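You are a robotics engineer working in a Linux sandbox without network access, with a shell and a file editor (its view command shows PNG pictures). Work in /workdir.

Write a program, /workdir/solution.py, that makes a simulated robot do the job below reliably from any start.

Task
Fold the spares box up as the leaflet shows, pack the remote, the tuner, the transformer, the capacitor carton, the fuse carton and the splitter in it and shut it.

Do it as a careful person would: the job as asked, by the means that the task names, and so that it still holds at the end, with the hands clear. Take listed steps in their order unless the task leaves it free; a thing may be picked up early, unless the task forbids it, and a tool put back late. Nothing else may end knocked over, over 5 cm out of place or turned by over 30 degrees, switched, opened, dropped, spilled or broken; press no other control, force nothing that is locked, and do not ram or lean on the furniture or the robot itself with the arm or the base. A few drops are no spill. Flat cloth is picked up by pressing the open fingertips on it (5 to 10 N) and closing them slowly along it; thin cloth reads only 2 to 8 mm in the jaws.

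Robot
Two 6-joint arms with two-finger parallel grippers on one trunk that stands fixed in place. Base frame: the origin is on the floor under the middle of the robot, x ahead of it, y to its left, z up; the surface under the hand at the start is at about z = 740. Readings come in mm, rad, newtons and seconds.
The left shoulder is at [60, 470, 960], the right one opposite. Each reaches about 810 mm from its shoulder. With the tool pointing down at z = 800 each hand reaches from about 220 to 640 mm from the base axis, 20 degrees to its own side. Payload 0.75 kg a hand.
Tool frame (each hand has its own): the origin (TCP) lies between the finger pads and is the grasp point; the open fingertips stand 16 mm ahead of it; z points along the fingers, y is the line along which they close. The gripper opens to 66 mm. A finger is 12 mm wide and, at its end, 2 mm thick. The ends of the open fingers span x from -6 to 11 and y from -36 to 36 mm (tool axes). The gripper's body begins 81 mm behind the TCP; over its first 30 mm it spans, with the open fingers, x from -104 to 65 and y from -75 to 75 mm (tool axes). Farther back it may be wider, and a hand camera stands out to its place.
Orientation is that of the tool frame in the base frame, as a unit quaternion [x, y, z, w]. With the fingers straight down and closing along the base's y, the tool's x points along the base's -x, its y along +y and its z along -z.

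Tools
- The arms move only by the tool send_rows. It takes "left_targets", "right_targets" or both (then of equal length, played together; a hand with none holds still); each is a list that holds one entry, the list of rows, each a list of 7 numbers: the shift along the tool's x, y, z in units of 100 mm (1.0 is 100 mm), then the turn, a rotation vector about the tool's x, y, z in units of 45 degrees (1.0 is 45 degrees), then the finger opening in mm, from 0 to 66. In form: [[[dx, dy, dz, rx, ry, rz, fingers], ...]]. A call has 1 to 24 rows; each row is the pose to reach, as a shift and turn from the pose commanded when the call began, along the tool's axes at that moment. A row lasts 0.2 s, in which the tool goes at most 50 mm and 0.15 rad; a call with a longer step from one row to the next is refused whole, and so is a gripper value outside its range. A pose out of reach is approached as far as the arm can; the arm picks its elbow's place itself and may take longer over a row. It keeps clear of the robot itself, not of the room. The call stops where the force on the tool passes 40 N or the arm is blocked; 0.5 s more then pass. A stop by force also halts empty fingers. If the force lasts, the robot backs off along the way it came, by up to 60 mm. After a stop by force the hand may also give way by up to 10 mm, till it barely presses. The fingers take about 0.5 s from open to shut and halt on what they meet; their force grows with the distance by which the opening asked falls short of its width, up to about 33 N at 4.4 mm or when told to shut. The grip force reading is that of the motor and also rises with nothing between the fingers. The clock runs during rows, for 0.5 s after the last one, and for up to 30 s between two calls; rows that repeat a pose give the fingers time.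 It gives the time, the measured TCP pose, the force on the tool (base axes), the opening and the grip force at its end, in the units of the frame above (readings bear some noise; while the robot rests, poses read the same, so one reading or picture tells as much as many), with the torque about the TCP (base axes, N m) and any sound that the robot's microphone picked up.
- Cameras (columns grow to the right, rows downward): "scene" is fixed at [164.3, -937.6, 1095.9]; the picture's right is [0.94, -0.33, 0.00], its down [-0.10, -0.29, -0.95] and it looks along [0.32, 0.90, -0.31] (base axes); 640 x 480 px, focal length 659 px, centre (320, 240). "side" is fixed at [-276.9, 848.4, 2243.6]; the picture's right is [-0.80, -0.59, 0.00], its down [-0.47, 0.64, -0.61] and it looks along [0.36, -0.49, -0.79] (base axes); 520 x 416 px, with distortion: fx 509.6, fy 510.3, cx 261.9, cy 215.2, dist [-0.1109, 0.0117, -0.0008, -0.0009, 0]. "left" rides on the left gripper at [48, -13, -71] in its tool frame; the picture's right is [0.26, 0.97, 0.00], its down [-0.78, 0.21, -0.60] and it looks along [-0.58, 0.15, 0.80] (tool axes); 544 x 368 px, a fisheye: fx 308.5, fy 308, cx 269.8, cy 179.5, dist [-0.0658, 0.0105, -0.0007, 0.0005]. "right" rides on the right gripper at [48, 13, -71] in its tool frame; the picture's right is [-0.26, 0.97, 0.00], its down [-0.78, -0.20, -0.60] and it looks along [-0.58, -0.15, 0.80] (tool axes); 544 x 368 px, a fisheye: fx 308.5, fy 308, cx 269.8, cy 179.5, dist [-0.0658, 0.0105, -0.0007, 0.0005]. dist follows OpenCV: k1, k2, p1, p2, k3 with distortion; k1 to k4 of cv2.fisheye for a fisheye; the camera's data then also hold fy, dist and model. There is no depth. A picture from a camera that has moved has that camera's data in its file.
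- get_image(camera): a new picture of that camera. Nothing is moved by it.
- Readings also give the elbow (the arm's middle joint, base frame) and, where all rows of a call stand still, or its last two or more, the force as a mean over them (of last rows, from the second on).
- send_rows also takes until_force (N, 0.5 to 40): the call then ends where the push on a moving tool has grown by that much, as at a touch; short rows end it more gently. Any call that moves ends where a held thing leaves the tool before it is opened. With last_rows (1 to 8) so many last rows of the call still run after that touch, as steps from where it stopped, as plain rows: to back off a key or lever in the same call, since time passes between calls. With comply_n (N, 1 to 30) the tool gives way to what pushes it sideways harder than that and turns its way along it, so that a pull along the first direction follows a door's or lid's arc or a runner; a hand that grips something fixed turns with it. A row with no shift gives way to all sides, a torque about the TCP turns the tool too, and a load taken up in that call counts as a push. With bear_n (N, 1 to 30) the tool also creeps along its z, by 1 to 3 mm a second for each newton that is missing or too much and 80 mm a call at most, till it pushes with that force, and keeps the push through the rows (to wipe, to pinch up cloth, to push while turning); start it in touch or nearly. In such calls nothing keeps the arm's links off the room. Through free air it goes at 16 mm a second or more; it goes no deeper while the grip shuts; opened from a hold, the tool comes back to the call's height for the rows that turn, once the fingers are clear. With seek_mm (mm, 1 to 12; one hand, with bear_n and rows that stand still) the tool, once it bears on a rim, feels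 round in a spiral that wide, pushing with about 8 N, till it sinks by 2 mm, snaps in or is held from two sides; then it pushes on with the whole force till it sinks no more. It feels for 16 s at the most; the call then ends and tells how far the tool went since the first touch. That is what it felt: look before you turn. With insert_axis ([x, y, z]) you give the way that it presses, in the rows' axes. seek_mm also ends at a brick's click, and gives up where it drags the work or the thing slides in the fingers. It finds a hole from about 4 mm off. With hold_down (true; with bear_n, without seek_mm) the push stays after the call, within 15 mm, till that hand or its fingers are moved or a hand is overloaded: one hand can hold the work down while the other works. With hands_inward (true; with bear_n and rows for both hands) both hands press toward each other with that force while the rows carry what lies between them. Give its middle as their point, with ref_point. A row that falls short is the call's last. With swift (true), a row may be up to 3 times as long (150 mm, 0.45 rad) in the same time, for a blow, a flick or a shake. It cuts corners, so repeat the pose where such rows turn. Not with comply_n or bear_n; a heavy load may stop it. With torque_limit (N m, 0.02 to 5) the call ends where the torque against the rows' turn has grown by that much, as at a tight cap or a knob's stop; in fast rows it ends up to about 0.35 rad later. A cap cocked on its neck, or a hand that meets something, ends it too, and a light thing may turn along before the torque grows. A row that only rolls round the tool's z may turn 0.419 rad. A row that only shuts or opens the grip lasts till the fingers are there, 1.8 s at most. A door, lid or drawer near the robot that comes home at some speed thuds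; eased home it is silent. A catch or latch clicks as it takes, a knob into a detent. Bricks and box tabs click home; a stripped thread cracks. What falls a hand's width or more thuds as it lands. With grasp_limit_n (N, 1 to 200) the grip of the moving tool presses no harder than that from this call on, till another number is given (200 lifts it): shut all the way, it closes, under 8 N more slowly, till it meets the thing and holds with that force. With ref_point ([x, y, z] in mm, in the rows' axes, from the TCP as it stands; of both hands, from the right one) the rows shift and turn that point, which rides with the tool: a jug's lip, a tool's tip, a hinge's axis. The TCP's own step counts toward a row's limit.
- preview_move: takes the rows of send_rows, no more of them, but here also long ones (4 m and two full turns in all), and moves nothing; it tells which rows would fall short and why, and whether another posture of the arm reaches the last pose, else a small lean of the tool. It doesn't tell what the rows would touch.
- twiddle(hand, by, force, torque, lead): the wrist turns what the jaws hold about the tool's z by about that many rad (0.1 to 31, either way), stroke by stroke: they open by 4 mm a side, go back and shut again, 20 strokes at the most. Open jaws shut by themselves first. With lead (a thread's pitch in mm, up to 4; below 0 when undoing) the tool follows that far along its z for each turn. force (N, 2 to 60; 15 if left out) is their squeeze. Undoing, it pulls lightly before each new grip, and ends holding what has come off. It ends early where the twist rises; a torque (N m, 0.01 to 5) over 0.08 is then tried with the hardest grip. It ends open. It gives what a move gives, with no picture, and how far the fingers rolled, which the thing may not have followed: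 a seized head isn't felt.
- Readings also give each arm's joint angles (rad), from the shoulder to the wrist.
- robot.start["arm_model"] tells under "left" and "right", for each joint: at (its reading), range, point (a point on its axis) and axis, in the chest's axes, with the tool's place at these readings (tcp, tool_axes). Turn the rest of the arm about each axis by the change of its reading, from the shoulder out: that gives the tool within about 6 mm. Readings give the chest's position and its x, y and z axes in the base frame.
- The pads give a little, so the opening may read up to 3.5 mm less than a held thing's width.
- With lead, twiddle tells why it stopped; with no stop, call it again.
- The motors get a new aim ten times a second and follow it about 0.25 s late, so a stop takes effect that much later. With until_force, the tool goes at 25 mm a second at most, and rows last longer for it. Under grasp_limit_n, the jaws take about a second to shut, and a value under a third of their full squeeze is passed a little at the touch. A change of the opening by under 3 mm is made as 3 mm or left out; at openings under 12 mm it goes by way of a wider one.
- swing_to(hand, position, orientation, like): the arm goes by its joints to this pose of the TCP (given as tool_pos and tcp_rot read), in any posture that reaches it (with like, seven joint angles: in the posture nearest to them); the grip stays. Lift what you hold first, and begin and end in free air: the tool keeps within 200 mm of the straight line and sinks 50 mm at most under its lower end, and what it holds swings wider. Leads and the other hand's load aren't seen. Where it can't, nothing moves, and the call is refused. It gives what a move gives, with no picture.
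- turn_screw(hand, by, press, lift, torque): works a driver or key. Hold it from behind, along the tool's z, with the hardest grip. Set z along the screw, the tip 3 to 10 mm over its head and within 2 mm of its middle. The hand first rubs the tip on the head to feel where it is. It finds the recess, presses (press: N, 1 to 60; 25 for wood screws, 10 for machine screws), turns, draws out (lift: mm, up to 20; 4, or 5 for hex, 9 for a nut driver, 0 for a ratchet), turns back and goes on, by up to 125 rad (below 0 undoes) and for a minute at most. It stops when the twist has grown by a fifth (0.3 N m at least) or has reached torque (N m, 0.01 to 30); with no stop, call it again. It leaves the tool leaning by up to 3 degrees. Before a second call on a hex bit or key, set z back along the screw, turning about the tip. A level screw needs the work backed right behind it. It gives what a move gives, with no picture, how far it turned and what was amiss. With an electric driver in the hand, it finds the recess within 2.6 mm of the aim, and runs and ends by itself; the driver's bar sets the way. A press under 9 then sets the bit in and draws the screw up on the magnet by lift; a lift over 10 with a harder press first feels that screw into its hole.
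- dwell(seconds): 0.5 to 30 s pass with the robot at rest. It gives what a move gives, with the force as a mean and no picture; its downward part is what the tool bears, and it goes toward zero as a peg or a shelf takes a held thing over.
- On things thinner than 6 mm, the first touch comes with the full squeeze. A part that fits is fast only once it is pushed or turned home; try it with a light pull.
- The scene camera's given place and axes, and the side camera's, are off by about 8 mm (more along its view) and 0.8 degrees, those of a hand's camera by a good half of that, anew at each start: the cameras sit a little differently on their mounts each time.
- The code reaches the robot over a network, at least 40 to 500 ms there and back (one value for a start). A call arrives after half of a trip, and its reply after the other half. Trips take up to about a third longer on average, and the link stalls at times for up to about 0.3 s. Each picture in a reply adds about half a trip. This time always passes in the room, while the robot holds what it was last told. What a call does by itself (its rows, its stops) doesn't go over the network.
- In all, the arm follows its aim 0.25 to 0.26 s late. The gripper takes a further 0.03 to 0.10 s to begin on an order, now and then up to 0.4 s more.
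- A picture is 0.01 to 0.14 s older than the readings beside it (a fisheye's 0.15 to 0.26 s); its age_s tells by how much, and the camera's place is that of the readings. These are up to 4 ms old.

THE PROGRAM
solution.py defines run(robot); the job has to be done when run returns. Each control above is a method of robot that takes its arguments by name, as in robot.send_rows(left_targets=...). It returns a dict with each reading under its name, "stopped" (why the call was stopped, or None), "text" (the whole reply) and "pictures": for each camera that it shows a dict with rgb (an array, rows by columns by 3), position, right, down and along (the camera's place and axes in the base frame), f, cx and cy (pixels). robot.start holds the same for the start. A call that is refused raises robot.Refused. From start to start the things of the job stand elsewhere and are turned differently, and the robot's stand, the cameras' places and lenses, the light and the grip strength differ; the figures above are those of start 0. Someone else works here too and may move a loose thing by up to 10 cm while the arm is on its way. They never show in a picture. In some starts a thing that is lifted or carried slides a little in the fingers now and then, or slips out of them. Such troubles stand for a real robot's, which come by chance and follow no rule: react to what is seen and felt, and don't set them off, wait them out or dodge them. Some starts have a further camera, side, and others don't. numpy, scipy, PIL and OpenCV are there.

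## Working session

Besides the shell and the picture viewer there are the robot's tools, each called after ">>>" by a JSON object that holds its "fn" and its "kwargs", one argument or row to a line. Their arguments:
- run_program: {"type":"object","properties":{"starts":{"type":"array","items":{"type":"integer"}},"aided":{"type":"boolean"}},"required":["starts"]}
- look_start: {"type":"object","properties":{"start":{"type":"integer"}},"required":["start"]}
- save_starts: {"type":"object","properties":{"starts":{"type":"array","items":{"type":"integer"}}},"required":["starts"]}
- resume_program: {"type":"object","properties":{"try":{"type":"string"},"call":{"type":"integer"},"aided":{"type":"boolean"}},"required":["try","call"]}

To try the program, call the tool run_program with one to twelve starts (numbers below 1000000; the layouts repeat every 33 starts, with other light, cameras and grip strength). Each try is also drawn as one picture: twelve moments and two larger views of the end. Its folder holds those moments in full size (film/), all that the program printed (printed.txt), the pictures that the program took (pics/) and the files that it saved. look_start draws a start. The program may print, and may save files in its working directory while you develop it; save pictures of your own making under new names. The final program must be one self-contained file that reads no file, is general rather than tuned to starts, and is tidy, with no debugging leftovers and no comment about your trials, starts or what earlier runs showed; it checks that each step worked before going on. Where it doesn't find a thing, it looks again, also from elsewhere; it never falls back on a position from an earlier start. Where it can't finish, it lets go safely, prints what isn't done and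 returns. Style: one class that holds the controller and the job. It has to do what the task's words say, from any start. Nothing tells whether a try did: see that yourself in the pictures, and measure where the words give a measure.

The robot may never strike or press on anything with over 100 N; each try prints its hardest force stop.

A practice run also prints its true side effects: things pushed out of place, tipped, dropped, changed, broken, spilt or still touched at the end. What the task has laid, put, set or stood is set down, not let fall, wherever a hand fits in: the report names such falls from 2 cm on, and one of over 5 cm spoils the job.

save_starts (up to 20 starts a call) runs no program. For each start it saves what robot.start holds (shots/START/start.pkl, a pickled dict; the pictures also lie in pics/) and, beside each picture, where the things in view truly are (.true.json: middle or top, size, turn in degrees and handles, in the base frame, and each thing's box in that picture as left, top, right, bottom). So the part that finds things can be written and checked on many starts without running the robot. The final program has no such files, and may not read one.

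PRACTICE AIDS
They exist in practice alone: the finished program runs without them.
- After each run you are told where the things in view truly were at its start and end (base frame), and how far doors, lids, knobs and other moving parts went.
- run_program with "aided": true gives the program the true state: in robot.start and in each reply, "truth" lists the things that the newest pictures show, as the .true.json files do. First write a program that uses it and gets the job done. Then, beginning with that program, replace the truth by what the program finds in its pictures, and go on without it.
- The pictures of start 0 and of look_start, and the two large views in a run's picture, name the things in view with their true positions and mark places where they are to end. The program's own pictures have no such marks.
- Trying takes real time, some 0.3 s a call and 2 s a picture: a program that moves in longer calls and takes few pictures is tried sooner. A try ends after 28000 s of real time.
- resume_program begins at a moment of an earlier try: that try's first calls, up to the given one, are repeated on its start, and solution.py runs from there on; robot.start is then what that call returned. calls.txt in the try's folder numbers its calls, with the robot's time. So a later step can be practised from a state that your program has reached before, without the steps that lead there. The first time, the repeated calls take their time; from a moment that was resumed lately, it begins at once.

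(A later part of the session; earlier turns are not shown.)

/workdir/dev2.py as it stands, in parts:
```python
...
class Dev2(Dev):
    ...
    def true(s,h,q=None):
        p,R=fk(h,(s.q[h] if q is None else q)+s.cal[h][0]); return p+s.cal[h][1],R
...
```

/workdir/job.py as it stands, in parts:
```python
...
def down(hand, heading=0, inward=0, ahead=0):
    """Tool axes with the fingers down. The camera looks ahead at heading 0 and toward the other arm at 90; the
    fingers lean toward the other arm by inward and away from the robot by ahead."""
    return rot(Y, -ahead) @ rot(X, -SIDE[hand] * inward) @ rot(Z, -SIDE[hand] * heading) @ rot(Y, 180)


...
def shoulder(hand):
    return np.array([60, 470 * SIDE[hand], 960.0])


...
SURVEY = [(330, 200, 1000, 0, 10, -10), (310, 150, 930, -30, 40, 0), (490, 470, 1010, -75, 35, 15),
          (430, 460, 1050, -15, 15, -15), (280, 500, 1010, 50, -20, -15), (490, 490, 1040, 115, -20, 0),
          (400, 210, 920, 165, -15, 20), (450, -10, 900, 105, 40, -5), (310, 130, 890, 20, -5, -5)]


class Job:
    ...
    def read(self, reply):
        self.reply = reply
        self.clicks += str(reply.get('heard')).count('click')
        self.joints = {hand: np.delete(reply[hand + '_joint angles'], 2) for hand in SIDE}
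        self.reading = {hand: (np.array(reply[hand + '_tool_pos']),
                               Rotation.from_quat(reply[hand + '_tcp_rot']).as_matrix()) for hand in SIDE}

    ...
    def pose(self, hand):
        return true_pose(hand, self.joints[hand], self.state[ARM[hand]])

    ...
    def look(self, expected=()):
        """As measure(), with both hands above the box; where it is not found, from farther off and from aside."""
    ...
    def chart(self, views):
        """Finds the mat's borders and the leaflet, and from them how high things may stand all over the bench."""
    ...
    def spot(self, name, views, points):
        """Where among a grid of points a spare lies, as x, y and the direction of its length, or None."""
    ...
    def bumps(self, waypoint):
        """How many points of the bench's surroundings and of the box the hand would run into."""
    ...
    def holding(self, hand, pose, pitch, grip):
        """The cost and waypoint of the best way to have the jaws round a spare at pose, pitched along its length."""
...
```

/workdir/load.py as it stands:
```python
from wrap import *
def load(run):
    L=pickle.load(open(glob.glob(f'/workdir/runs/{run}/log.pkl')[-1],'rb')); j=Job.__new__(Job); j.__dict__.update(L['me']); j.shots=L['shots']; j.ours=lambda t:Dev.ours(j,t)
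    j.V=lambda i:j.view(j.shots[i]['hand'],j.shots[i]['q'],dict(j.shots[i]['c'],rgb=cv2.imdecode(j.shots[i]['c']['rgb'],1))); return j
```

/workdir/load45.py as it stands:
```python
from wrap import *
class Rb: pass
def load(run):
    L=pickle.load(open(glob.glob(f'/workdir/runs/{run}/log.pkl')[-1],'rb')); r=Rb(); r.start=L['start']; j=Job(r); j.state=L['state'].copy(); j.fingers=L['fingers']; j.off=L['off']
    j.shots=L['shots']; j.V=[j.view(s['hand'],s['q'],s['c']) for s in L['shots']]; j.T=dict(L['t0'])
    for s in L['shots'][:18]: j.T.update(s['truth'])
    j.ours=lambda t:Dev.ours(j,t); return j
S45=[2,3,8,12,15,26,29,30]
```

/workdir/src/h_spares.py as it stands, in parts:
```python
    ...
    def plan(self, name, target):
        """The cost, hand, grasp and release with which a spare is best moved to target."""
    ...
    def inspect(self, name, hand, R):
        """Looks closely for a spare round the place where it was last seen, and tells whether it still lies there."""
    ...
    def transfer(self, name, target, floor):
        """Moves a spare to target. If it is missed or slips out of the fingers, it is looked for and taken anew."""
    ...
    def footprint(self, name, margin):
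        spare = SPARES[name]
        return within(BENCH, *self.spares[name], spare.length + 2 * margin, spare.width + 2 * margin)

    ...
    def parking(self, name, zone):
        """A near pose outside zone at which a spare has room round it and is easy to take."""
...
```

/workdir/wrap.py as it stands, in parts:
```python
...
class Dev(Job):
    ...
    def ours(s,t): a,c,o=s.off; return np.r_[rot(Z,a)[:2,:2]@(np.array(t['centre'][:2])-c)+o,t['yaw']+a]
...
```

```bash
cd /workdir && cat src/h_spares.py src/z_run.py; cat dry2.py; cat build lg lq ls_
```

```text
    # ------------------------------------------------------------ moving the spares

    def hop(self, hand, goal):
        """Goes up, across and down to a waypoint, high enough to clear the box."""
        start = self.aim[hand]
        rim = folded_rim(self.state)[0]
        below = np.linalg.norm(rim[:, None, :2] - np.linspace(start.p, goal.p)[:, :2], axis=2).min(1) < 100
        height = max(rim[below, 2].max(initial=0) + 35, TABLE + 65)
        for w in (start, goal):
            if w.p[2] < height or w is start:
                self.travel({hand: self.airborne(hand, raised(w, max(height - w.p[2], 0)))}, 35)
        self.travel({hand: goal}, 35)

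    def withdraw(self, hand):
        self.hop(hand, way((360, 340 * SIDE[hand], TABLE + 220), down(hand, 30), 66))

    def bumps(self, waypoint):
        """How many points of the bench's surroundings and of the box the hand would run into."""
        points = np.vstack([self.obstacles, folded_rim(self.state)[0] - 15 * Z])
        x, y, z = ((points - waypoint.p) @ waypoint.R + waypoint.at).T
        back, y = 16 - z, abs(y)
        fingers = ((back > 0) & (back < 97) & (abs(x - 4 - 0.07 * back) < 9 + 0.28 * back)
                   & (y < waypoint.grip / 2 + 5 + 0.42 * back))
        rail = (back > 92) & (abs(x) < 38) & (y < 80)
        cameras = (back > np.where(x > 0, 70, 92)) & (x > -110) & (x < 70) & (y < 40)
        return ((fingers | rail | cameras) & (back < 300)).sum()

    def holding(self, hand, pose, pitch, grip):
        """The cost and waypoint of the best way to have the jaws round a spare at pose, pitched along its length."""
        options = [(np.inf, None)]
        for roll in (0, 6, -6, 12, -12):
            for flip in (0, 180):
                R = rot(Z, pose[2] + flip) @ rot(X, roll) @ rot(Y, pitch) @ down(hand)
                waypoint = way((*pose[:2], TABLE + 4 + (grip * abs(sin(roll)) + 10 * abs(sin(pitch))) / 2), R, grip)
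                q = self.solve(hand, waypoint)
                if q is not None and q[2] > 0.5 and q[1] < 1.15 and abs(q[5]) < 2.8 and q[4] > 0.3:
                    options.append((self.bumps(waypoint) + abs(pitch) / 3 + abs(roll) + abs(q[5]), waypoint))
        return min(options, key=lambda option: option[0])

    def plan(self, name, target):
        """The cost, hand, grasp and release with which a spare is best moved to target."""
        options, width = [], SPARES[name].width
        for hand in SIDE:
            for pitch in range(-30, 31, 10):
                cost, grasp = self.holding(hand, self.spares[name], pitch, width + 22)
                more, release = self.holding(hand, target, pitch, width + 8)
                options.append((cost + more, hand, grasp, release))
        return min(options, key=lambda option: option[0])

    def seek(self, name):
        """Looks all over the mat for a spare."""
        for hand in SIDE:
            self.withdraw(hand)
        self.spares[name] = self.spot(
            name, [self.view(*shot) for hand in SIDE for shot in self.tour(hand, OVERVIEW)], BENCH)
        if self.spares[name] is None:
            raise Trouble(f'the {name} is nowhere to be seen')

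    def inspect(self, name, hand, R):
        """Looks closely for a spare round the place where it was last seen, and tells whether it still lies there."""
        x, y, _ = self.spares[name]
        above = way([x, y, TABLE + 150] + 25 * R[:, 0] * [1, 1, 0], R, 66, at=(0, 0, 0))
        self.hop(hand, self.airborne(hand, above))
        views = [self.view(*shot) for shot in self.snap(hand)]
        pose = self.spot(name, views, grid(*(centre + np.arange(-150, 151, 2) for centre in (x, y))))
        if pose is None:
            self.seek(name)
            return False
        self.spares[name] = pose
        return np.hypot(pose[0] - x, pose[1] - y) < 25

    def convey(self, name, hand, grasp, release, floor):
        """Takes a spare at grasp and sets it down at release, on a floor of that height."""
        def holds():
            if self.opening(hand) < 12:
                raise Trouble(f'the {name} is not in the fingers')

        self.travel({hand: self.airborne(hand, raised(grasp, 55))})
        self.move({hand: raised(grasp, 35)}, trim=True)
        self.move({hand: grasp}, 10)
        self.move({hand: grasp._replace(grip=0)}, hold=4)
        holds()
        self.move({hand: raised(grasp, 35)._replace(grip=0)}, 15)
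        holds()
        self.hop(hand, raised(release, 60)._replace(grip=0))
        holds()
        self.move({hand: raised(release, floor + 12)._replace(grip=0)}, 15, trim=True)
        self.move({hand: raised(release, floor - 1)._replace(grip=0)}, 5)
        holds()
        release = release._replace(grip=self.opening(hand) + 10)
        self.move({hand: raised(release, floor)}, hold=3)
        self.move({hand: raised(release, 65)}, 15)

    def transfer(self, name, target, floor):
        """Moves a spare to target. If it is missed or slips out of the fingers, it is looked for and taken anew."""
        found, hand = False, None
        for _ in range(16):
            last, (cost, hand, grasp, release) = hand, self.plan(name, target)
            self.trace(name, cost, hand)  # DEV
            if last not in (None, hand):
                self.withdraw(last)
            if cost > 100:
                break
            if not found:
                found = self.inspect(name, hand, grasp.R)
                continue
            try:
                self.convey(name, hand, grasp, release, floor)
            except Trouble as trouble:
                self.trace(trouble)  # DEV
                self.wait(1)
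                if self.aim[hand].grip == 0 and self.opening(hand) >= 12:
                    with suppress(Trouble):
                        self.hop(hand, raised(grasp, 35)._replace(grip=0))
                        self.move({hand: grasp._replace(grip=0)}, 8)
                self.spares[name][:2], found = self.tip(hand)[:2], False
                self.let_go(hand)
            else:
                self.spares[name] = np.array(target)
                return self.withdraw(hand)
        raise Trouble(f'the {name} cannot be taken')

    def footprint(self, name, margin):
        spare = SPARES[name]
        return within(BENCH, *self.spares[name], spare.length + 2 * margin, spare.width + 2 * margin)

    def needed(self, goals):
        """The part of the bench that the blank sweeps on its way to the goals, and the fingers need there."""
        flat = np.r_[self.state[:POSE.stop], np.zeros(len(HINGE))]
        zone = np.zeros(BENCH.shape[:2], np.uint8)
        fingers = np.array([(x, y, 0) for x, y in mirrored([(30, -245), (165, -160), (195, 0), (165, 160)])])
        for goal in goals:
            for flat[POSE] in np.linspace(flat[POSE], goal, 9):
                points = folded_rim(flat)[0]
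                if (flat[POSE] == goal).all():
                    points = np.vstack([points, fingers + [*goal[:2], 0]])
                cv2.fillConvexPoly(zone, cv2.convexHull(np.int32((points - BENCH[0, 0])[:, 1::-1] / CELL)), 1)
        return zone > 0

    def parking(self, name, zone):
        """A near pose outside zone at which a spare has room round it and is easy to take."""
        spare, (x, y, _) = SPARES[name], self.spares[name]
        room = self.free & ~zone & (BENCH[..., 0] > 235) & (BENCH[..., 0] < self.foot - 30)
        for other in SPARES.keys() - {name}:
            room &= ~self.footprint(other, 22)
        stretch = np.linalg.norm((BENCH - shoulder('left' if y > -60 else 'right'))[..., :2], axis=2)
        cost = np.linalg.norm(BENCH[..., :2] - (x, y), axis=2) / 50 + np.maximum(stretch - 560, 0) / 10
        options = []
        for turn in range(0, 180, 30):
            shape = within(grid(*[np.arange(-88, 89, CELL)] * 2), 0, 0, turn, spare.length + 28, spare.width + 28)
            fitting = np.where(cv2.erode(np.uint8(room), np.uint8(shape)), cost, np.inf)
            pose = *BENCH.reshape(-1, 3)[fitting.argmin(), :2], turn
            options.append((fitting.min() + self.plan(name, pose)[0], pose))
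        if min(options)[0] > 100:
            raise Trouble(f'there is no room to lay the {name} aside')
        return min(options)[1]

    def clear(self):
        """Lays the spares aside that are in the way of the folding."""
        zone = self.needed([self.places['far work'], self.places['near work']])
        for name in SPARES:
            if (self.footprint(name, 8) & zone).any():
                self.transfer(name, self.parking(name, zone), 0)
        self.look()

    def pack(self, name):
        for hand in SIDE:
            self.withdraw(hand)
        x, y, _ = self.based(way((*SPARES[name].place, 0), np.eye(3), 0)).p
        self.transfer(name, (x, y, self.state[POSE][2]), CARD)

    # ------------------------------------------------------------ the job

    def find_all(self):
        """Finds the blank, the bench's surroundings and the spares, and chooses the places at which to work."""
        views = self.survey()
        if not self.calibrate(views):
            views = self.survey()
            if not self.calibrate(views):
                raise Trouble('the blank is nowhere to be seen')
        self.chart(views)
        for name in SPARES:
            self.spares[name] = self.spot(name, views, BENCH)
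            if self.spares[name] is None:
                self.seek(name)
        foot = self.foot[abs(BENCH[0, :, 1] + 55) < 150].min()
        self.places = {'far work': (min(384, foot - 190), -55, 0),
                       'near work': (np.clip(foot - 168, 396, 400), -55, 0),
                       'far wing': (350, -100, 0), 'near wing': (380, -80, -15),
                       'packing': (max(370, self.near + 140), -30, 0)}

    def fold(self, place, angles, slack, action, *arguments):
        """Does a step, with the box at place, till a look shows that no fold is short of its angle by more than
        slack. After the last try half as much again will do."""
        for _ in range(3):
            try:
                if place:
                    self.settle(self.places[place])
                action(*arguments)
            except Trouble as trouble:
                self.trace(trouble)  # DEV
                self.let_go(*SIDE)
            self.look(angles)
            short, panel = max((angle - self.angle(panel), panel) for panel, angle in angles.items() if angle > 0)
            if short < slack:
                break
        if short > 1.5 * slack:
            raise Trouble(f'the {panel} does not stay as folded')

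    def steps(self):
        """The steps in their order: what each does, its method and that method's arguments."""
        def side(sx):
            return {NAME[sx] + ' side': 88, ear(sx, -1): -16, ear(sx, 1): -16}

        fold, near, far = self.fold, 'near work', 'far work'
        steps = [('find the blank and the spares', self.find_all), ('make room', self.clear),
                 ('crease the near side', fold, far, {'near side': 14}, 6, self.crease_first),
                 ('fold the near side', fold, near, side(-1), 10, self.fold_side, -1),
                 ('crease the far side', fold, near, {'far side': 15}, 7, self.crease, 'far side', 36),
                 ('fold the far side', fold, far, side(1), 10, self.fold_side, 1)]
        for sx, place in ((1, far), (-1, near)):
            steps += [(f'fold the {ear(sx, sy)}', fold, place, {ear(sx, sy): 88}, 14, self.fold_ear, sx, sy)
                      for sy in (-1, 1)]
        steps += [('square the sides', fold, near, {'near side': 88, 'far side': 88}, 7, self.square_sides),
                  ('crease the front wall', fold, near, {'front wall': 15}, 7, self.crease, 'front wall', 36),
                  ('roll the front wall', fold, None, {'front wall': 90, 'wall top': 80, 'inner wall': 99}, 10,
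                   self.roll_front),
                  ('crease the back wall', fold, near, {'back wall': 14}, 7, self.crease, 'back wall', 42),
                  ('raise the lid', fold, 'far wing', {'back wall': 41}, 10, self.raise_lid)]
        for sx in (1, -1):
            wing = NAME[sx] + ' wing'
            steps += [(f'fold the {wing}', fold, wing, {wing: 84}, 14, self.fold_wing, sx),
                      (f'pinch the {wing}', fold, wing, {wing: 92}, 7, self.pinch_wing, sx)]
        steps.append(('fold the flap', fold, 'packing', {'flap': 60}, 14, self.fold_flap))
        steps += [(f'pack the {name}', self.pack, name) for name in SPARES]
        return steps + [('look at the packed box', self.look),
                        ('shut the lid', fold, 'packing', {'back wall': 89, 'lid': 91, 'flap': 89}, 8, self.shut)]

    def run(self):
        steps = self.steps()
        for done, (_, method, *arguments) in enumerate(steps):
            try:
                method(*arguments)
            except Trouble as trouble:
                print(f'Stopped: {trouble}. Not done: {", ".join(step[0] for step in steps[done:])}.')
                with suppress(Trouble):
                    self.let_go(*SIDE)
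                return
        print('The spares box is folded, packed and shut.')


def run(robot):
    Job(robot).run()
# whole job with a perfect fake robot, from logged surveys: dry2.py run ...
from load import *
from dryrun import Fake
import os; os.chdir('/tmp')
class D(Dev):
    def measure(s,views,expected):
        for n in expected: s.state[HINGE[n]]=expected[n]
        s.share=1; return True
    def spot(s,name,*a): return s.spares[name]
    def view(s,*a): pass
    def snap(s,*h): return []
    def look(s,e=()): return Job.look(s,e)
    def scene(s): return {}
    def save(s): pass
    def survey(s): return s.VV
    def calibrate(s,v): s.share=1; return True
    def chart(s,v): pass
class F(Fake):
    def send_rows(s,**k):
        r=super().send_rows(**k); r['left_opening']=r['right_opening']=30; r['heard']='click, click'; return r
for run in sys.argv[1:]:
    j=load(run); n=int(run.split('start')[1]); V=[j.V(i) for i in range(18)]; j.state=j.shots[18]['state'].copy(); j.chart(V); j.spares={k:j.spot(k,V,BENCH) for k in SPARES}
    f=F(n); d=D(f); d.VV=V
    for k in 'state near left right foot free obstacles spares'.split(): setattr(d,k,getattr(j,k))
    d.aim={h:Way(*d.pose(h)) for h in SIDE}; d.go()
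    L=open('log.txt').read().split('\n')
    print(n,'t=%d'%f.t,'calls',d.n,'q4 %.2f'%min(x[4][4] for x in f.trace),[l for l in L if re.search('FAIL|Error|File|TROUB',l)],'costs',*['%s%s%s'%m for m in dict.fromkeys(re.findall(r'\. ([a-z]{3})[a-z ]* (\d+)\.\d (\w)','\n'.join(L)))])
#!/bin/bash
cd /workdir; cat src/[a-z]_*.py > job.py
#!/bin/bash
d=runs/$1; [ -z "$1" ] && d=$(ls -d runs/* | tail -1); cut -c1-${W:-190} $d/log.txt | sed -E 's/ [a-zW]+=-?0(\.[0-9])?\b//g' | sed 's/\[ */[/g; s/  */ /g; s/\.0,/,/g'
#!/bin/bash
# log without the routine lift/look moves
./lg $1 | grep -vE " m l \(-?[0-9]+,-?[0-9]+,(8|9|21|22|23)[0-9]\) .* r \(-?[0-9]+,-?[0-9]+,(8|9|21|22|23)[0-9]\) "
#!/bin/bash
# log summary
./lg $1 | grep -vE "^[0-9]+ (m |\. |KEPT)"
```

```bash
cd /workdir && grep -n OVERVIEW src/*.py; python -m pyflakes job.py 2>&1 | head; cat load.py; cat t_plan.py | head -30; nproc; free -g
```

```text
src/h_spares.py:56:            name, [self.view(*shot) for hand in SIDE for shot in self.tour(hand, OVERVIEW)], BENCH)
python3.13: No module named pyflakes
from wrap import *
def load(run):
    L=pickle.load(open(glob.glob(f'/workdir/runs/{run}/log.pkl')[-1],'rb')); j=Job.__new__(Job); j.__dict__.update(L['me']); j.shots=L['shots']; j.ours=lambda t:Dev.ours(j,t)
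    j.V=lambda i:j.view(j.shots[i]['hand'],j.shots[i]['q'],dict(j.shots[i]['c'],rgb=cv2.imdecode(j.shots[i]['c']['rgb'],1))); return j
from load45 import *
import time
ims=[]
for s in S45:
    j=load(f'045_start{s}'); V=j.V[:18]; j.chart(V); j.spares={k:j.spot(k,V,BENCH) for k in SPARES}; j.trace=lambda *a:print('%s %.0f %.1s'%(a[0][:3],*a[1:]),end='; ')
    near,far,y=j.places(); zone=j.needed([(far,y,0),(near,y,0)]); print('\n',s,near,far,end=' '); im=np.uint8(np.dstack([zone*120,j.free*90,zone*0])); t0=time.time()
    for k in SPARES:
        im[j.footprint(k,0)]=(255,255,255)
        if (j.footprint(k,8)&zone).any():
            t=j.parking(k,zone); j.trace(k,*j.plan(k,t)[:2]); j.spares[k]=np.array(t); im[j.footprint(k,0)]=(0,0,255)
    j.state[POSE]=370,-30,0
    for n,a in {'near side':90,'far side':90,'front wall':90,'wall top':80,'inner wall':100,'back wall':41,'near wing':86,'far wing':86,'flap':60}.items(): j.state[HINGE[n]]=a
    for n in HINGE:
        if 'ear' in n.split(): j.state[HINGE[n]]=90
    print('| pack',end=' ')
    for k in SPARES: j.trace(k,*j.plan(k,(370+SPARES[k].place[0],-30+SPARES[k].place[1],0))[:2])
    print('%.1f'%(time.time()-t0),end=''); ims.append(im)
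cv2.imwrite('v/m.png',np.vstack([np.hstack(ims[i:i+4]) for i in (0,4)]))
2
               total        used        free      shared  buff/cache   available
Mem:               3           0           3           0           0           3
Swap:              0           0           0
```

```bash
cd /workdir && python - <<'E'
import re
p='src/a_head.py'; s=open(p).read()
s=s.replace("""(310, 130, 890, 20, -5, -5)]
""","""(310, 130, 890, 20, -5, -5)]
OVERVIEW = [look for look in SURVEY if look[2] >= 1000]
""")
open(p,'w').write(s)
p='src/h_spares.py'; s=open(p).read()
s=s.replace("for pitch in range(-30, 31, 10):","for pitch in range(-50, 51, 10):")
open(p,'w').write(s)
E
cat > chk.py <<'E'
# undefined globals / attributes, unused names, long lines in job.py
import symtable,builtins,ast,re,sys
src=open(sys.argv[1] if len(sys.argv)>1 else 'job.py').read(); t=symtable.symtable(src,'j','exec'); G={s.get_name() for s in t.get_symbols() if s.is_assigned() or s.is_imported() or s.is_namespace()}
def w(t):
    for s in t.get_symbols():
        if s.is_global() and s.get_name() not in G and not hasattr(builtins,s.get_name()): print('undefined',s.get_name(),t.get_name())
    for c in t.get_children(): w(c)
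w(t)
T=ast.parse(src); defs={n.name for n in ast.walk(T) if isinstance(n,ast.FunctionDef)}
st={n.attr for n in ast.walk(T) if isinstance(n,ast.Attribute) and isinstance(n.ctx,ast.Store)}
ld={n.attr for n in ast.walk(T) if isinstance(n,ast.Attribute) and isinstance(n.value,ast.Name) and n.value.id=='self'}
print('undefined attrs',ld-defs-st); print('unused',[g for g in G|defs if len(re.findall(r'\b'+g+r'\b',src))<2]); print('long',[i+1 for i,l in enumerate(src.split('\n')) if len(l)>120])
E
./build; python chk.py; time python dry2.py 050_start27
```

```text
undefined grip top
undefined z top
undefined force top
undefined OVERVIEW seek
undefined attrs {'peek', 'trace'}
unused ['__init__']
long []
27 t=905 calls 430 q4 0.30 ['430 FAILED pack the fuse carton the fuse carton cannot be taken'] costs spl0r rem1l tun1r tra2l cap2r
real	0m16.900s
user	0m16.692s
sys	0m0.290s
```

```bash
cd /workdir && grep -n "SURVEY =" src/*.py && python - <<'E'
p='src/b_motion.py'; s=open(p).read()
s=s.replace("""(310, 130, 890, 20, -5, -5)]
""","""(310, 130, 890, 20, -5, -5)]
OVERVIEW = [look for look in SURVEY if look[2] >= 1000]
""")
open(p,'w').write(s)
E
./build; python chk.py; cat > t27.py <<'E'
from load import *
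j=load('050_start27'); V=[j.V(i) for i in range(18)]; j.state=j.shots[18]['state'].copy(); j.chart(V); j.spares={k:j.spot(k,V,BENCH) for k in SPARES}
print(j.spares, j.state[POSE], j.foot[::10], j.near,j.left,j.right)
name='fuse carton'
for hand in SIDE:
  for pitch in range(-60,61,10):
    c,g=j.holding(hand,j.spares[name],pitch,52); c2,g2=j.holding(hand,(335,-75,0),pitch,38); print(hand,pitch,c,c2, None if g is None else g.R[:,2].round(2))
E
python t27.py
```

```text
src/b_motion.py:2:SURVEY = [(330, 200, 1000, 0, 10, -10), (310, 150, 930, -30, 40, 0), (490, 470, 1010, -75, 35, 15),
undefined grip top
undefined z top
undefined force top
undefined attrs {'peek', 'trace'}
unused ['__init__']
long []
{'remote': array([480., 452.,  15.]), 'tuner': array([ 488., -368.,  -45.]), 'transformer': array([512., 360.,  84.]), 'capacitor carton': array([ 396., -388.,   78.]), 'fuse carton': array([ 648., -112.,  -63.]), 'splitter': array([ 296., -296.,   63.])} [376.5 -18.4  18.5] [ inf  inf  inf  inf  inf  inf  inf  inf  inf  inf  inf  inf  inf  inf  inf  inf  inf  inf 680. 664. 652. 640. 628. 616. 600. 588. 576. 564.  inf  inf  inf  inf  inf  inf  inf  inf  inf] 200.0 536.0 -432.0
left -60 inf 212.16015972569477 None
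left -50 inf 88.53076414632943 None
left -40 inf 25.023463042065988 None
left -30 inf 11.503712363254412 None
left -20 inf 7.995068851490477 None
left -10 inf 10.529257201968916 None
left 0 inf 8.06299928016936 None
left 10 inf 11.260993693218456 None
left 20 inf 8.458292057037443 None
left 30 inf 51.615495448848755 None
left 40 inf 104.76367566318974 None
left 50 inf 147.9262770628836 None
left 60 inf 235.81642817049848 None
right -60 inf 212.33591633781748 None
right -50 inf 88.98457285579943 None
right -40 inf 15.841341444206515 None
right -30 inf 11.75630904907149 None
right -20 inf 8.079776607324156 None
right -10 inf 4.45124256843907 None
right 0 inf 0.9040281124024357 None
right 10 inf 4.096633647386654 None
right 20 inf 7.344707618603847 None
right 30 inf 10.636023730651775 None
right 40 inf 19.861679761617058 None
right 50 inf 147.4662028663225 None
right 60 inf 235.32021865875586 None
```

>>> {"fn": "look_start", "kwargs": {
  "start": 27
}}

```text
time_s: 0.0
left_tool_pos: [389.5, 149.9, 943.5]
left_tcp_rot: [0.002, 1.0, 0.008, -0.008]
left_wrist_force: [-0.4, -0.5, 0.2]
left_ft_torque: [0.02, -0.02, 0.01]
left_opening: 65.9
left_finger_force: 0.1
left_joint angles: [0.771, 0.401, 0.0, 1.405, 0.0, 1.358, 0.766]
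left_elbow: [182.8, 350.0, 1213.1]
right_tool_pos: [379.9, -171.2, 977.9]
right_tcp_rot: [-0.002, 1.0, -0.008, -0.008]
right_wrist_force: [0.2, -0.2, 1.4]
right_ft_torque: [-0.01, 0.03, 0.02]
right_opening: 65.9
right_finger_force: 0.0
right_joint angles: [0.75, 0.304, 0.0, 1.438, 0.0, 1.422, 0.745]
right_elbow: [167.0, -370.1, 1228.8]
chest position: [-0.0, 0.1, 959.9]
chest axes: [[1.0, -0.0002, 0.0], [0.0002, 1.0, 0.0], [0.0, 0.0, 1.0]]
pictures: runs/051_start27/pics/000_scene.png, runs/051_start27/pics/000_right.png, runs/051_start27/pics/000_left.png, runs/051_start27/pics/000_side.png
```

View /workdir/runs/051_start27/pics/000_side.png

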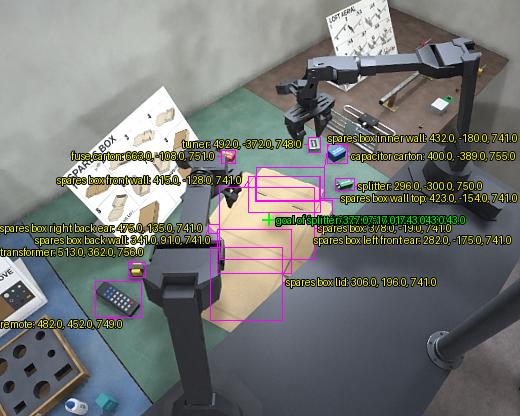

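```bash
cd /workdir && python - <<'E'
import json,glob
for f in glob.glob('shots/27/*.true.json')+glob.glob('shots/27/pics/*.true.json'):
    d=json.load(open(f))
    for t in (d if isinstance(d,list) else d.get('things',d)):
        if isinstance(t,dict) and 'spares box ' not in t['name']: print(f[-20:],t['name'],t.get('centre'),t.get('size'),t.get('yaw'))
E
```

```text
s/000_side.true.json spares box [378.0, -19.0, 741.0] [233.0, 183.0, 3.0] 18.0
s/000_side.true.json remote [482.0, 452.0, 749.0] [42.0, 130.0, 18.0] 104.0
s/000_side.true.json tuner [492.0, -372.0, 748.0] [63.0, 38.0, 17.0] -43.0
s/000_side.true.json transformer [513.0, 362.0, 756.0] [40.0, 36.0, 32.0] -134.0
s/000_side.true.json capacitor carton [400.0, -389.0, 755.0] [55.0, 36.0, 30.0] 80.0
s/000_side.true.json fuse carton [663.0, -108.0, 751.0] [50.0, 30.0, 22.0] -157.0
s/000_side.true.json splitter [296.0, -300.0, 750.0] [61.0, 26.0, 20.0] 65.0
/000_scene.true.json spares box [378.0, -19.0, 741.0] [233.0, 183.0, 3.0] 18.0
/000_scene.true.json remote [482.0, 452.0, 749.0] [42.0, 130.0, 18.0] 104.0
/000_scene.true.json tuner [492.0, -372.0, 748.0] [63.0, 38.0, 17.0] -43.0
/000_scene.true.json transformer [513.0, 362.0, 756.0] [40.0, 36.0, 32.0] -134.0
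/000_scene.true.json capacitor carton [400.0, -389.0, 755.0] [55.0, 36.0, 30.0] 80.0
/000_scene.true.json fuse carton [663.0, -108.0, 751.0] [50.0, 30.0, 22.0] -157.0
/000_scene.true.json splitter [296.0, -300.0, 750.0] [61.0, 26.0, 20.0] 65.0
/000_right.true.json spares box [378.0, -19.0, 741.0] [233.0, 183.0, 3.0] 18.0
/000_right.true.json remote [482.0, 452.0, 749.0] [42.0, 130.0, 18.0] 104.0
/000_right.true.json tuner [492.0, -372.0, 748.0] [63.0, 38.0, 17.0] -43.0
/000_right.true.json transformer [513.0, 362.0, 756.0] [40.0, 36.0, 32.0] -134.0
/000_right.true.json capacitor carton [400.0, -389.0, 755.0] [55.0, 36.0, 30.0] 80.0
/000_right.true.json fuse carton [663.0, -108.0, 751.0] [50.0, 30.0, 22.0] -157.0
/000_right.true.json splitter [296.0, -300.0, 750.0] [61.0, 26.0, 20.0] 65.0
s/000_left.true.json spares box [378.0, -19.0, 741.0] [233.0, 183.0, 3.0] 18.0
s/000_left.true.json remote [482.0, 452.0, 749.0] [42.0, 130.0, 18.0] 104.0
s/000_left.true.json tuner [492.0, -372.0, 748.0] [63.0, 38.0, 17.0] -43.0
s/000_left.true.json transformer [513.0, 362.0, 756.0] [40.0, 36.0, 32.0] -134.0
s/000_left.true.json capacitor carton [400.0, -389.0, 755.0] [55.0, 36.0, 30.0] 80.0
s/000_left.true.json fuse carton [663.0, -108.0, 751.0] [50.0, 30.0, 22.0] -157.0
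s/000_left.true.json splitter [296.0, -300.0, 750.0] [61.0, 26.0, 20.0] 65.0
```

```bash
cd /workdir && python - <<'E'
p='src/h_spares.py'; s=open(p).read()
s=s.replace("""        options = [(np.inf, None)]
""","""        options = [(np.linalg.norm(pose[:2] - shoulder(hand)[:2]) + 1000, way((*pose[:2], TABLE), down(hand), grip))]
""")
s=s.replace('''"""The cost and waypoint of the best way to have the jaws round a spare at pose, pitched along its length."""''','''"""The cost and waypoint of the best way to have the jaws round a spare at pose, pitched along its length.
        Out of reach, the cost is over 1000."""''')
s=s.replace("""            if cost > 100:
                break
            if not found:
                found = self.inspect(name, hand, grasp.R)
                continue
""","""            if not found:
                found = self.inspect(name, hand, grasp.R)
                continue
            if cost > 100:
                break
""")
s=s.replace("range(-50, 51, 10)","range(-40, 41, 10)")
open(p,'w').write(s)
p='dry2.py'; s=open(p).read()
s=s.replace("def spot(s,name,*a): return s.spares[name]","def spot(s,name,*a): return s.true.pop(name) if name in s.true and a[1] is not BENCH else s.spares[name]")
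s=s.replace("d.VV=V","d.VV=V; d.true={k:j.ours(j.t0[k])+[0,0,90*(k=='remote')] for k in SPARES if k in j.t0}")
open(p,'w').write(s)
E
./build; python dry2.py 050_start27; grep -E "fuse" /tmp/log.txt
```

```text
27 t=1053 calls 492 q4 0.30 [] costs spl0r rem1l tun1r tra2l cap2r fus1689r fus47r
430    . fuse carton 1689.3 right
432 SEEN fuse carton (662,-105,-156) err (0,0,0) True
432    . fuse carton 47.5 right
448 KEPT pack the fuse carton t=945
```

```bash
cd /workdir && cat > t27.py <<'E'
from load import *
j=load('050_start27'); V=[j.V(i) for i in range(18)]; j.state=j.shots[18]['state'].copy(); j.chart(V); j.spares={k:j.spot(k,V,BENCH) for k in SPARES}
name='fuse carton'; j.spares[name]=j.ours(j.t0[name])
j.state[POSE]=370,-30,0
for n,a in {'near side':90,'far side':90,'front wall':90,'wall top':80,'inner wall':100,'back wall':41,'near wing':92,'far wing':92,'flap':60}.items(): j.state[HINGE[n]]=a
for n in HINGE:
    if 'ear' in n.split(): j.state[HINGE[n]]=90
for hand in ['right']:
  for pitch in range(-60,61,10):
    c,g=j.holding(hand,j.spares[name],pitch,52); c2,g2=j.holding(hand,np.array((335,-75,0)),pitch,38); print(hand,pitch,'%.0f %.0f'%(c,c2), g.R[:,2].round(2), j.bumps(g), g2.R[:,2].round(2), j.bumps(g2))
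E
python t27.py
```

```text
right -60 34 270 [ 0.8  0.2 -0.5] 0 [ 0.9 -0.1 -0.5] 236
right -50 30 130 [ 0.8  0.2 -0.6] 0 [ 0.8 -0.1 -0.6] 99
right -40 14 34 [ 0.6  0.3 -0.8] 0 [-0.6  0.  -0.8] 18
right -30 1704 18 [ 0.  0. -1.] 0 [ 0.5 -0.1 -0.9] 0
right -20 1704 9 [ 0.  0. -1.] 0 [-0.3  0.  -0.9] 0
right -10 1704 4 [ 0.  0. -1.] 0 [ 0.2  0.  -1. ] 0
right 0 1704 1 [ 0.  0. -1.] 0 [ 0.  0. -1.] 0
right 10 1704 4 [ 0.  0. -1.] 0 [-0.2  0.  -1. ] 0
right 20 1704 7 [ 0.  0. -1.] 0 [-0.3  0.  -0.9] 0
right 30 1704 15 [ 0.  0. -1.] 0 [-0.5  0.  -0.9] 4
right 40 22 81 [ 0.6  0.2 -0.8] 0 [-0.6  0.1 -0.8] 61
right 50 31 162 [ 0.8  0.2 -0.6] 0 [ 0.8 -0.1 -0.6] 138
right 60 33 262 [ 0.8  0.2 -0.5] 0 [ 0.9 -0.1 -0.5] 229
```

```bash
cd /workdir && python - <<'E'
p='src/h_spares.py'; s=open(p).read()
s=s.replace('''    def transfer(self, name, target, floor):
        """Moves a spare to target. If it is missed or slips out of the fingers, it is looked for and taken anew."""
        found, hand = False, None
        for _ in range(16):
''','''    def transfer(self, name, choose, floor):
        """Moves a spare to the pose that choose() gives. If it is missed or slips out of the fingers, it is looked
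        for and taken anew."""
        found, hand = False, None
        for _ in range(16):
            target = np.array(choose())
''')
s=s.replace("self.spares[name] = np.array(target)","self.spares[name] = target")
s=s.replace("""        if min(options)[0] > 100:
""","""        if min(options)[0] == np.inf:
""")
s=s.replace('''"""Lays the spares aside that are in the way of the folding."""''','''"""Lays the spares elsewhere that are in the way of the folding or hard to reach."""''')
s=s.replace("""            if (self.footprint(name, 8) & zone).any():
                self.transfer(name, self.parking(name, zone), 0)
""","""            if (self.footprint(name, 8) & zone).any() or self.plan(name, self.spares[name])[0] > 25:
                self.transfer(name, lambda: self.parking(name, zone), 0)
""")
s=s.replace("""        self.transfer(name, (x, y, self.state[POSE][2]), CARD)
""","""        self.transfer(name, lambda: (x, y, self.state[POSE][2]), CARD)
        self.look()
""")
open(p,'w').write(s)
p='src/z_run.py'; s=open(p).read()
s=s.replace("""        return steps + [('look at the packed box', self.look),
                        ('shut the lid', fold,""","""        return steps + [('shut the lid', fold,""")
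open(p,'w').write(s)
E
./build; python chk.py; python dry2.py 050_start27 050_start1 050_start12 050_start30; ls runs | tail -20
```

```text
undefined grip top
undefined z top
undefined force top
undefined attrs {'peek', 'trace'}
unused ['__init__']
long []
27 t=1122 calls 515 q4 0.30 [] costs fus1688r fus28r spl0r rem1l tun1r tra2l cap2r fus1r
1 t=1127 calls 520 q4 0.31 [] costs rem0l tra0l rem1l tun2r tra1l cap1r fus1r fus2r spl1r
12 t=1139 calls 521 q4 0.32 [] costs rem1l tra1l tra2l tun2r cap1r fus1r spl1r
30 t=1151 calls 524 q4 0.35 [] costs rem1l tra1l tun1r cap2r fus2r fus1r spl1r
046_start0
046_start12
046_start2
047_start0
047_start2
048_start0
049_start0
050_start1
050_start12
050_start15
050_start18
050_start2
050_start26
050_start27
050_start3
050_start30
050_start31
050_start5
050_start8
051_start27
```

```bash
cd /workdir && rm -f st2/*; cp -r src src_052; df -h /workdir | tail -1
```

```text
/dev/vda        252G  3.5G   78G   5% /
```

>>> {"fn": "run_program", "kwargs": {
  "starts": [1,2,3,5,8,12,15,18,26,27,30,31],
  "aided": true
}}

```text
start 1: the program ran to its end; ended at 810 s after 485 calls; force stops 0; side effects: none; picture: runs/052_start1/film.png
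truly, at the start (base frame, mm): spares box middle [347.0, -124.0, 741.0], turned -4.0 degrees; remote middle [358.0, 314.0, 749.0], turned -103.0 degrees; spares box inside top [347.0, -122.0, 743.0], turned -4.0 degrees; tuner middle [378.0, -444.0, 748.0], turned 93.0 degrees; transformer middle [536.0, 244.0, 756.0], turned 135.0 degrees; capacitor carton middle [278.0, -457.0, 755.0], turned -43.0 degrees; fuse carton middle [531.0, -326.0, 751.0], turned 141.0 degrees; splitter middle [495.0, -488.0, 750.0], turned -156.0 degrees; spares box inner wall middle [336.0, -293.0, 741.0], turned to 0.0 degrees (shut 90.0, open 0.0); spares box wall top middle [338.0, -266.0, 741.0], turned to -0.0 degrees (shut 90.0, open 0.0); spares box front wall middle [339.0, -239.0, 741.0], turned to -0.0 degrees (shut 90.0, open 0.0); spares box left front ear middle [199.0, -232.0, 741.0], turned to -0.0 degrees (shut 90.0, open 0.0); spares box right front ear middle [480.0, -250.0, 741.0], turned to -0.0 degrees (shut 90.0, open 0.0); spares box back wall middle [354.0, -8.0, 741.0], turned to -0.0 degrees (shut 90.0, open 0.0); spares box left back ear middle [214.0, 0.0, 741.0], turned to 0.0 degrees (shut 90.0, open 0.0); spares box lid middle [361.0, 102.0, 741.0], turned to 0.0 degrees (shut 90.0, open 0.0)
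truly, at the end (base frame, mm): spares box middle [347.0, -105.0, 741.0], turned -3.0 degrees; remote middle [283.0, 333.0, 749.0], turned -89.0 degrees; spares box inside top [348.0, -103.0, 743.0], turned -3.0 degrees; tuner middle [378.0, -444.0, 748.0], turned 93.0 degrees; transformer middle [569.0, 277.0, 756.0], turned 151.0 degrees; capacitor carton middle [278.0, -457.0, 755.0], turned -43.0 degrees; fuse carton middle [531.0, -326.0, 751.0], turned 141.0 degrees; splitter middle [495.0, -488.0, 750.0], turned -156.0 degrees; spares box lid flap middle [362.0, 180.0, 885.0], turned to 1.1 degrees (shut 90.0, open 0.0); spares box lid middle [358.0, 95.0, 822.0], turned to -0.6 degrees (shut 90.0, open 0.0); spares box left lid wing middle [227.0, 104.0, 824.0], turned to 0.9 degrees (shut 90.0, open 0.0); spares box right lid wing middle [472.0, 80.0, 839.0], turned to 80.6 degrees (shut 90.0, open 0.0); spares box wall top middle [343.0, -193.0, 790.0], turned to 80.3 degrees (shut 90.0, open 0.0); spares box front wall middle [343.0, -196.0, 766.0], turned to 89.5 degrees (shut 90.0, open 0.0); spares box inner wall middle [343.0, -189.0, 767.0], turned to 98.8 degrees (shut 90.0, open 0.0); spares box left front ear middle [256.0, -188.0, 766.0], turned to 89.6 degrees (shut 90.0, open 0.0)
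truly, parts that move: spares box inner wall turns from 90 (shut) to 0 (open) degrees: 0 at the start, 0 to 108 on the way, 98.8 at the end; spares box wall top turns from 90 (shut) to 0 (open) degrees: -0 at the start, -0.2 to 97.6 on the way, 80.3 at the end; spares box front wall turns from 90 (shut) to 0 (open) degrees: -0 at the start, -0.1 to 90.7 on the way, 89.5 at the end; spares box left front ear turns from 90 (shut) to 0 (open) degrees: -0 at the start, -34.9 to 148.7 on the way, 89.6 at the end; spares box right front ear turns from 90 (shut) to 0 (open) degrees: -0 at the start, -33.6 to 150 on the way, 89.6 at the end; spares box back wall turns from 90 (shut) to 0 (open) degrees: -0 at the start, -0.3 to 90.5 on the way, 37 at the end; spares box left back ear turns from 90 (shut) to 0 (open) degrees: 0 at the start, -34.9 to 157.4 on the way, 89.3 at the end; spares box lid turns from 90 (shut) to 0 (open) degrees: 0 at the start, -3.9 to 12.2 on the way, -0.6 at the end

start 2: the program ran to its end; ended at 1512 s after 788 calls; force stops 0; side effects: none; picture: runs/052_start2/film.png
truly, at the start (base frame, mm): spares box middle [384.0, -214.0, 741.0], turned -7.0 degrees; remote middle [397.0, 233.0, 749.0], turned 87.0 degrees; spares box inside top [384.0, -212.0, 743.0], turned -7.0 degrees; tuner middle [462.0, -595.0, 748.0], turned 75.0 degrees; transformer middle [533.0, 154.0, 756.0], turned -39.0 degrees; capacitor carton middle [264.0, -506.0, 755.0], turned -8.0 degrees; fuse carton middle [351.0, -464.0, 751.0], turned -107.0 degrees; splitter middle [361.0, -549.0, 750.0], turned -133.0 degrees; spares box left lid wing middle [281.0, 29.0, 741.0], turned to 0.0 degrees (shut 90.0, open 0.0); spares box left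 back ear middle [258.0, -83.0, 741.0], turned to 0.0 degrees (shut 90.0, open 0.0); spares box lid middle [411.0, 11.0, 741.0], turned to 0.0 degrees (shut 90.0, open 0.0); spares box back wall middle [398.0, -99.0, 741.0], turned to -0.0 degrees (shut 90.0, open 0.0); spares box left side middle [245.0, -197.0, 741.0], turned to 0.0 degrees (shut 90.0, open 0.0); spares box lid flap middle [423.0, 116.0, 741.0], turned to 0.0 degrees (shut 90.0, open 0.0); spares box right lid wing middle [541.0, -2.0, 741.0], turned to 0.0 degrees (shut 90.0, open 0.0); spares box inner wall middle [364.0, -383.0, 741.0], turned to 0.0 degrees (shut 90.0, open 0.0)
truly, at the end (base frame, mm): spares box middle [382.0, -96.0, 741.0], turned -3.0 degrees; remote middle [386.0, -41.0, 752.0], turned 85.0 degrees; spares box inside top [382.0, -95.0, 743.0], turned -3.0 degrees; tuner middle [439.0, -89.0, 751.0], turned -178.0 degrees; transformer middle [307.0, -83.0, 759.0], turned -2.0 degrees; capacitor carton middle [378.0, -83.0, 758.0], turned -5.0 degrees; fuse carton middle [341.0, -138.0, 754.0], turned -179.0 degrees; splitter middle [419.0, -137.0, 753.0], turned 178.0 degrees; spares box lid flap middle [386.0, -18.0, 949.0], turned to 84.0 degrees (shut 90.0, open 0.0); spares box wall top middle [378.0, -185.0, 790.0], turned to 80.3 degrees (shut 90.0, open 0.0); spares box lid middle [387.0, 14.0, 865.0], turned to 47.0 degrees (shut 90.0, open 0.0); spares box left lid wing middle [274.0, 0.0, 865.0], turned to 88.5 degrees (shut 90.0, open 0.0); spares box inner wall middle [378.0, -181.0, 767.0], turned to 98.7 degrees (shut 90.0, open 0.0); spares box front wall middle [378.0, -188.0, 766.0], turned to 89.5 degrees (shut 90.0, open 0.0); spares box left front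 ear middle [291.0, -180.0, 766.0], turned to 89.6 degrees (shut 90.0, open 0.0); spares box right front ear middle [466.0, -189.0, 766.0], turned to 89.6 degrees (shut 90.0, open 0.0)
truly, parts that move: spares box left lid wing turns from 90 (shut) to 0 (open) degrees: 0 at the start, 0 to 164.9 on the way, 88.5 at the end; spares box left back ear turns from 90 (shut) to 0 (open) degrees: 0 at the start, -20.5 to 153.9 on the way, 88.6 at the end; spares box lid turns from 90 (shut) to 0 (open) degrees: 0 at the start, -7 to 79.8 on the way, 47 at the end; spares box back wall turns from 90 (shut) to 0 (open) degrees: -0 at the start, -0.2 to 90.5 on the way, 50.9 at the end; spares box left side turns from 90 (shut) to 0 (open) degrees: 0 at the start, 0 to 143.5 on the way, 89.6 at the end; spares box lid flap turns from 90 (shut) to 0 (open) degrees: 0 at the start, -17.2 to 154 on the way, 84 at the end; spares box right lid wing turns from 90 (shut) to 0 (open) degrees: 0 at the start, 0 to 166.1 on the way, 88.6 at the end; spares box inner wall turns from 90 (shut) to 0 (open) degrees: 0 at the start, 0 to 107.4 on the way, 98.7 at the end

start 3: the program ran to its end; ended at 592 s after 364 calls; force stops 1, the hardest at 40 N; side effects: none; picture: runs/052_start3/film.png
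truly, at the start (base frame, mm): spares box middle [388.0, -42.0, 741.0], turned 36.0 degrees; remote middle [290.0, 436.0, 749.0], turned 148.0 degrees; spares box inside top [387.0, -40.0, 743.0], turned 36.0 degrees; tuner middle [494.0, -395.0, 748.0], turned -167.0 degrees; transformer middle [403.0, 400.0, 756.0], turned -56.0 degrees; capacitor carton middle [640.0, -279.0, 755.0], turned 169.0 degrees; fuse carton middle [323.0, -319.0, 751.0], turned 49.0 degrees; splitter middle [519.0, -326.0, 750.0], turned -154.0 degrees; spares box back wall middle [319.0, 52.0, 741.0], turned to -0.0 degrees (shut 90.0, open 0.0); spares box lid middle [254.0, 141.0, 741.0], turned to -0.0 degrees (shut 90.0, open 0.0); spares box left lid wing middle [147.0, 66.0, 741.0], turned to 0.0 degrees (shut 90.0, open 0.0); spares box left back ear middle [206.0, -32.0, 741.0], turned to 0.0 degrees (shut 90.0, open 0.0); reflector screen middle [420.0, -513.0, 785.0], turned -90.0 degrees; spares box right lid wing middle [357.0, 221.0, 741.0], turned to 0.0 degrees (shut 90.0, open 0.0); spares box left front ear middle [344.0, -219.0, 741.0], turned to 0.0 degrees (shut 90.0, open 0.0); spares box lid flap middle [191.0, 226.0, 741.0], turned to 0.0 degrees (shut 90.0, open 0.0)
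truly, at the end (base frame, mm): spares box middle [395.0, -32.0, 742.0], turned 0.0 degrees; remote middle [290.0, 436.0, 749.0], turned 148.0 degrees; spares box inside top [395.0, -30.0, 743.0], turned 0.0 degrees; tuner middle [494.0, -395.0, 748.0], turned -167.0 degrees; transformer middle [403.0, 400.0, 756.0], turned -56.0 degrees; capacitor carton middle [640.0, -279.0, 755.0], turned 169.0 degrees; fuse carton middle [323.0, -319.0, 751.0], turned 49.0 degrees; splitter middle [519.0, -326.0, 750.0], turned -154.0 degrees; spares box inner wall middle [394.0, -141.0, 803.0], turned to 34.0 degrees (shut 90.0, open 0.0); spares box wall top middle [394.0, -155.0, 781.0], turned to 44.1 degrees (shut 90.0, open 0.0); spares box front wall middle [394.0, -140.0, 760.0], turned to 48.5 degrees (shut 90.0, open 0.0); spares box left front ear middle [305.0, -122.0, 768.0], turned to 85.7 degrees (shut 90.0, open 0.0); spares box lid middle [396.0, 194.0, 741.0], turned to 0.0 degrees (shut 90.0, open 0.0); spares box left back ear middle [304.0, 57.0, 767.0], turned to 89.5 degrees (shut 90.0, open 0.0); spares box right front ear middle [484.0, -123.0, 768.0], turned to 84.8 degrees (shut 90.0, open 0.0); spares box left lid wing middle [266.0, 198.0, 742.0], turned to 1.2 degrees (shut 90.0, open 0.0)
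truly, parts that move: spares box back wall turns from 90 (shut) to 0 (open) degrees: -0 at the start, -0.3 to 9.6 on the way, -0 at the end; spares box lid turns from 90 (shut) to 0 (open) degrees: -0 at the start, -0.2 to 0.1 on the way, 0 at the end; spares box left lid wing turns from 90 (shut) to 0 (open) degrees: 0 at the start, 0 to 1.4 on the way, 1.2 at the end; spares box left back ear turns from 90 (shut) to 0 (open) degrees: 0 at the start, -27.7 to 157 on the way, 89.5 at the end; spares box right lid wing turns from 90 (shut) to 0 (open) degrees: 0 at the start, 0 to 1.4 on the way, 1.3 at the end; spares box left front ear turns from 90 (shut) to 0 (open) degrees: 0 at the start, -27.7 to 150 on the way, 85.7 at the end; spares box lid flap turns from 90 (shut) to 0 (open) degrees: 0 at the start, 0 to 0.2 on the way, 0.2 at the end; spares box right back ear turns from 90 (shut) to 0 (open) degrees: 0 at the start, -28.9 to 154 on the way, 87.7 at the end

start 5: the program ran to its end; ended at 1066 s after 577 calls; force stops 1, the hardest at 40 N; side effects: none; picture: runs/052_start5/film.png
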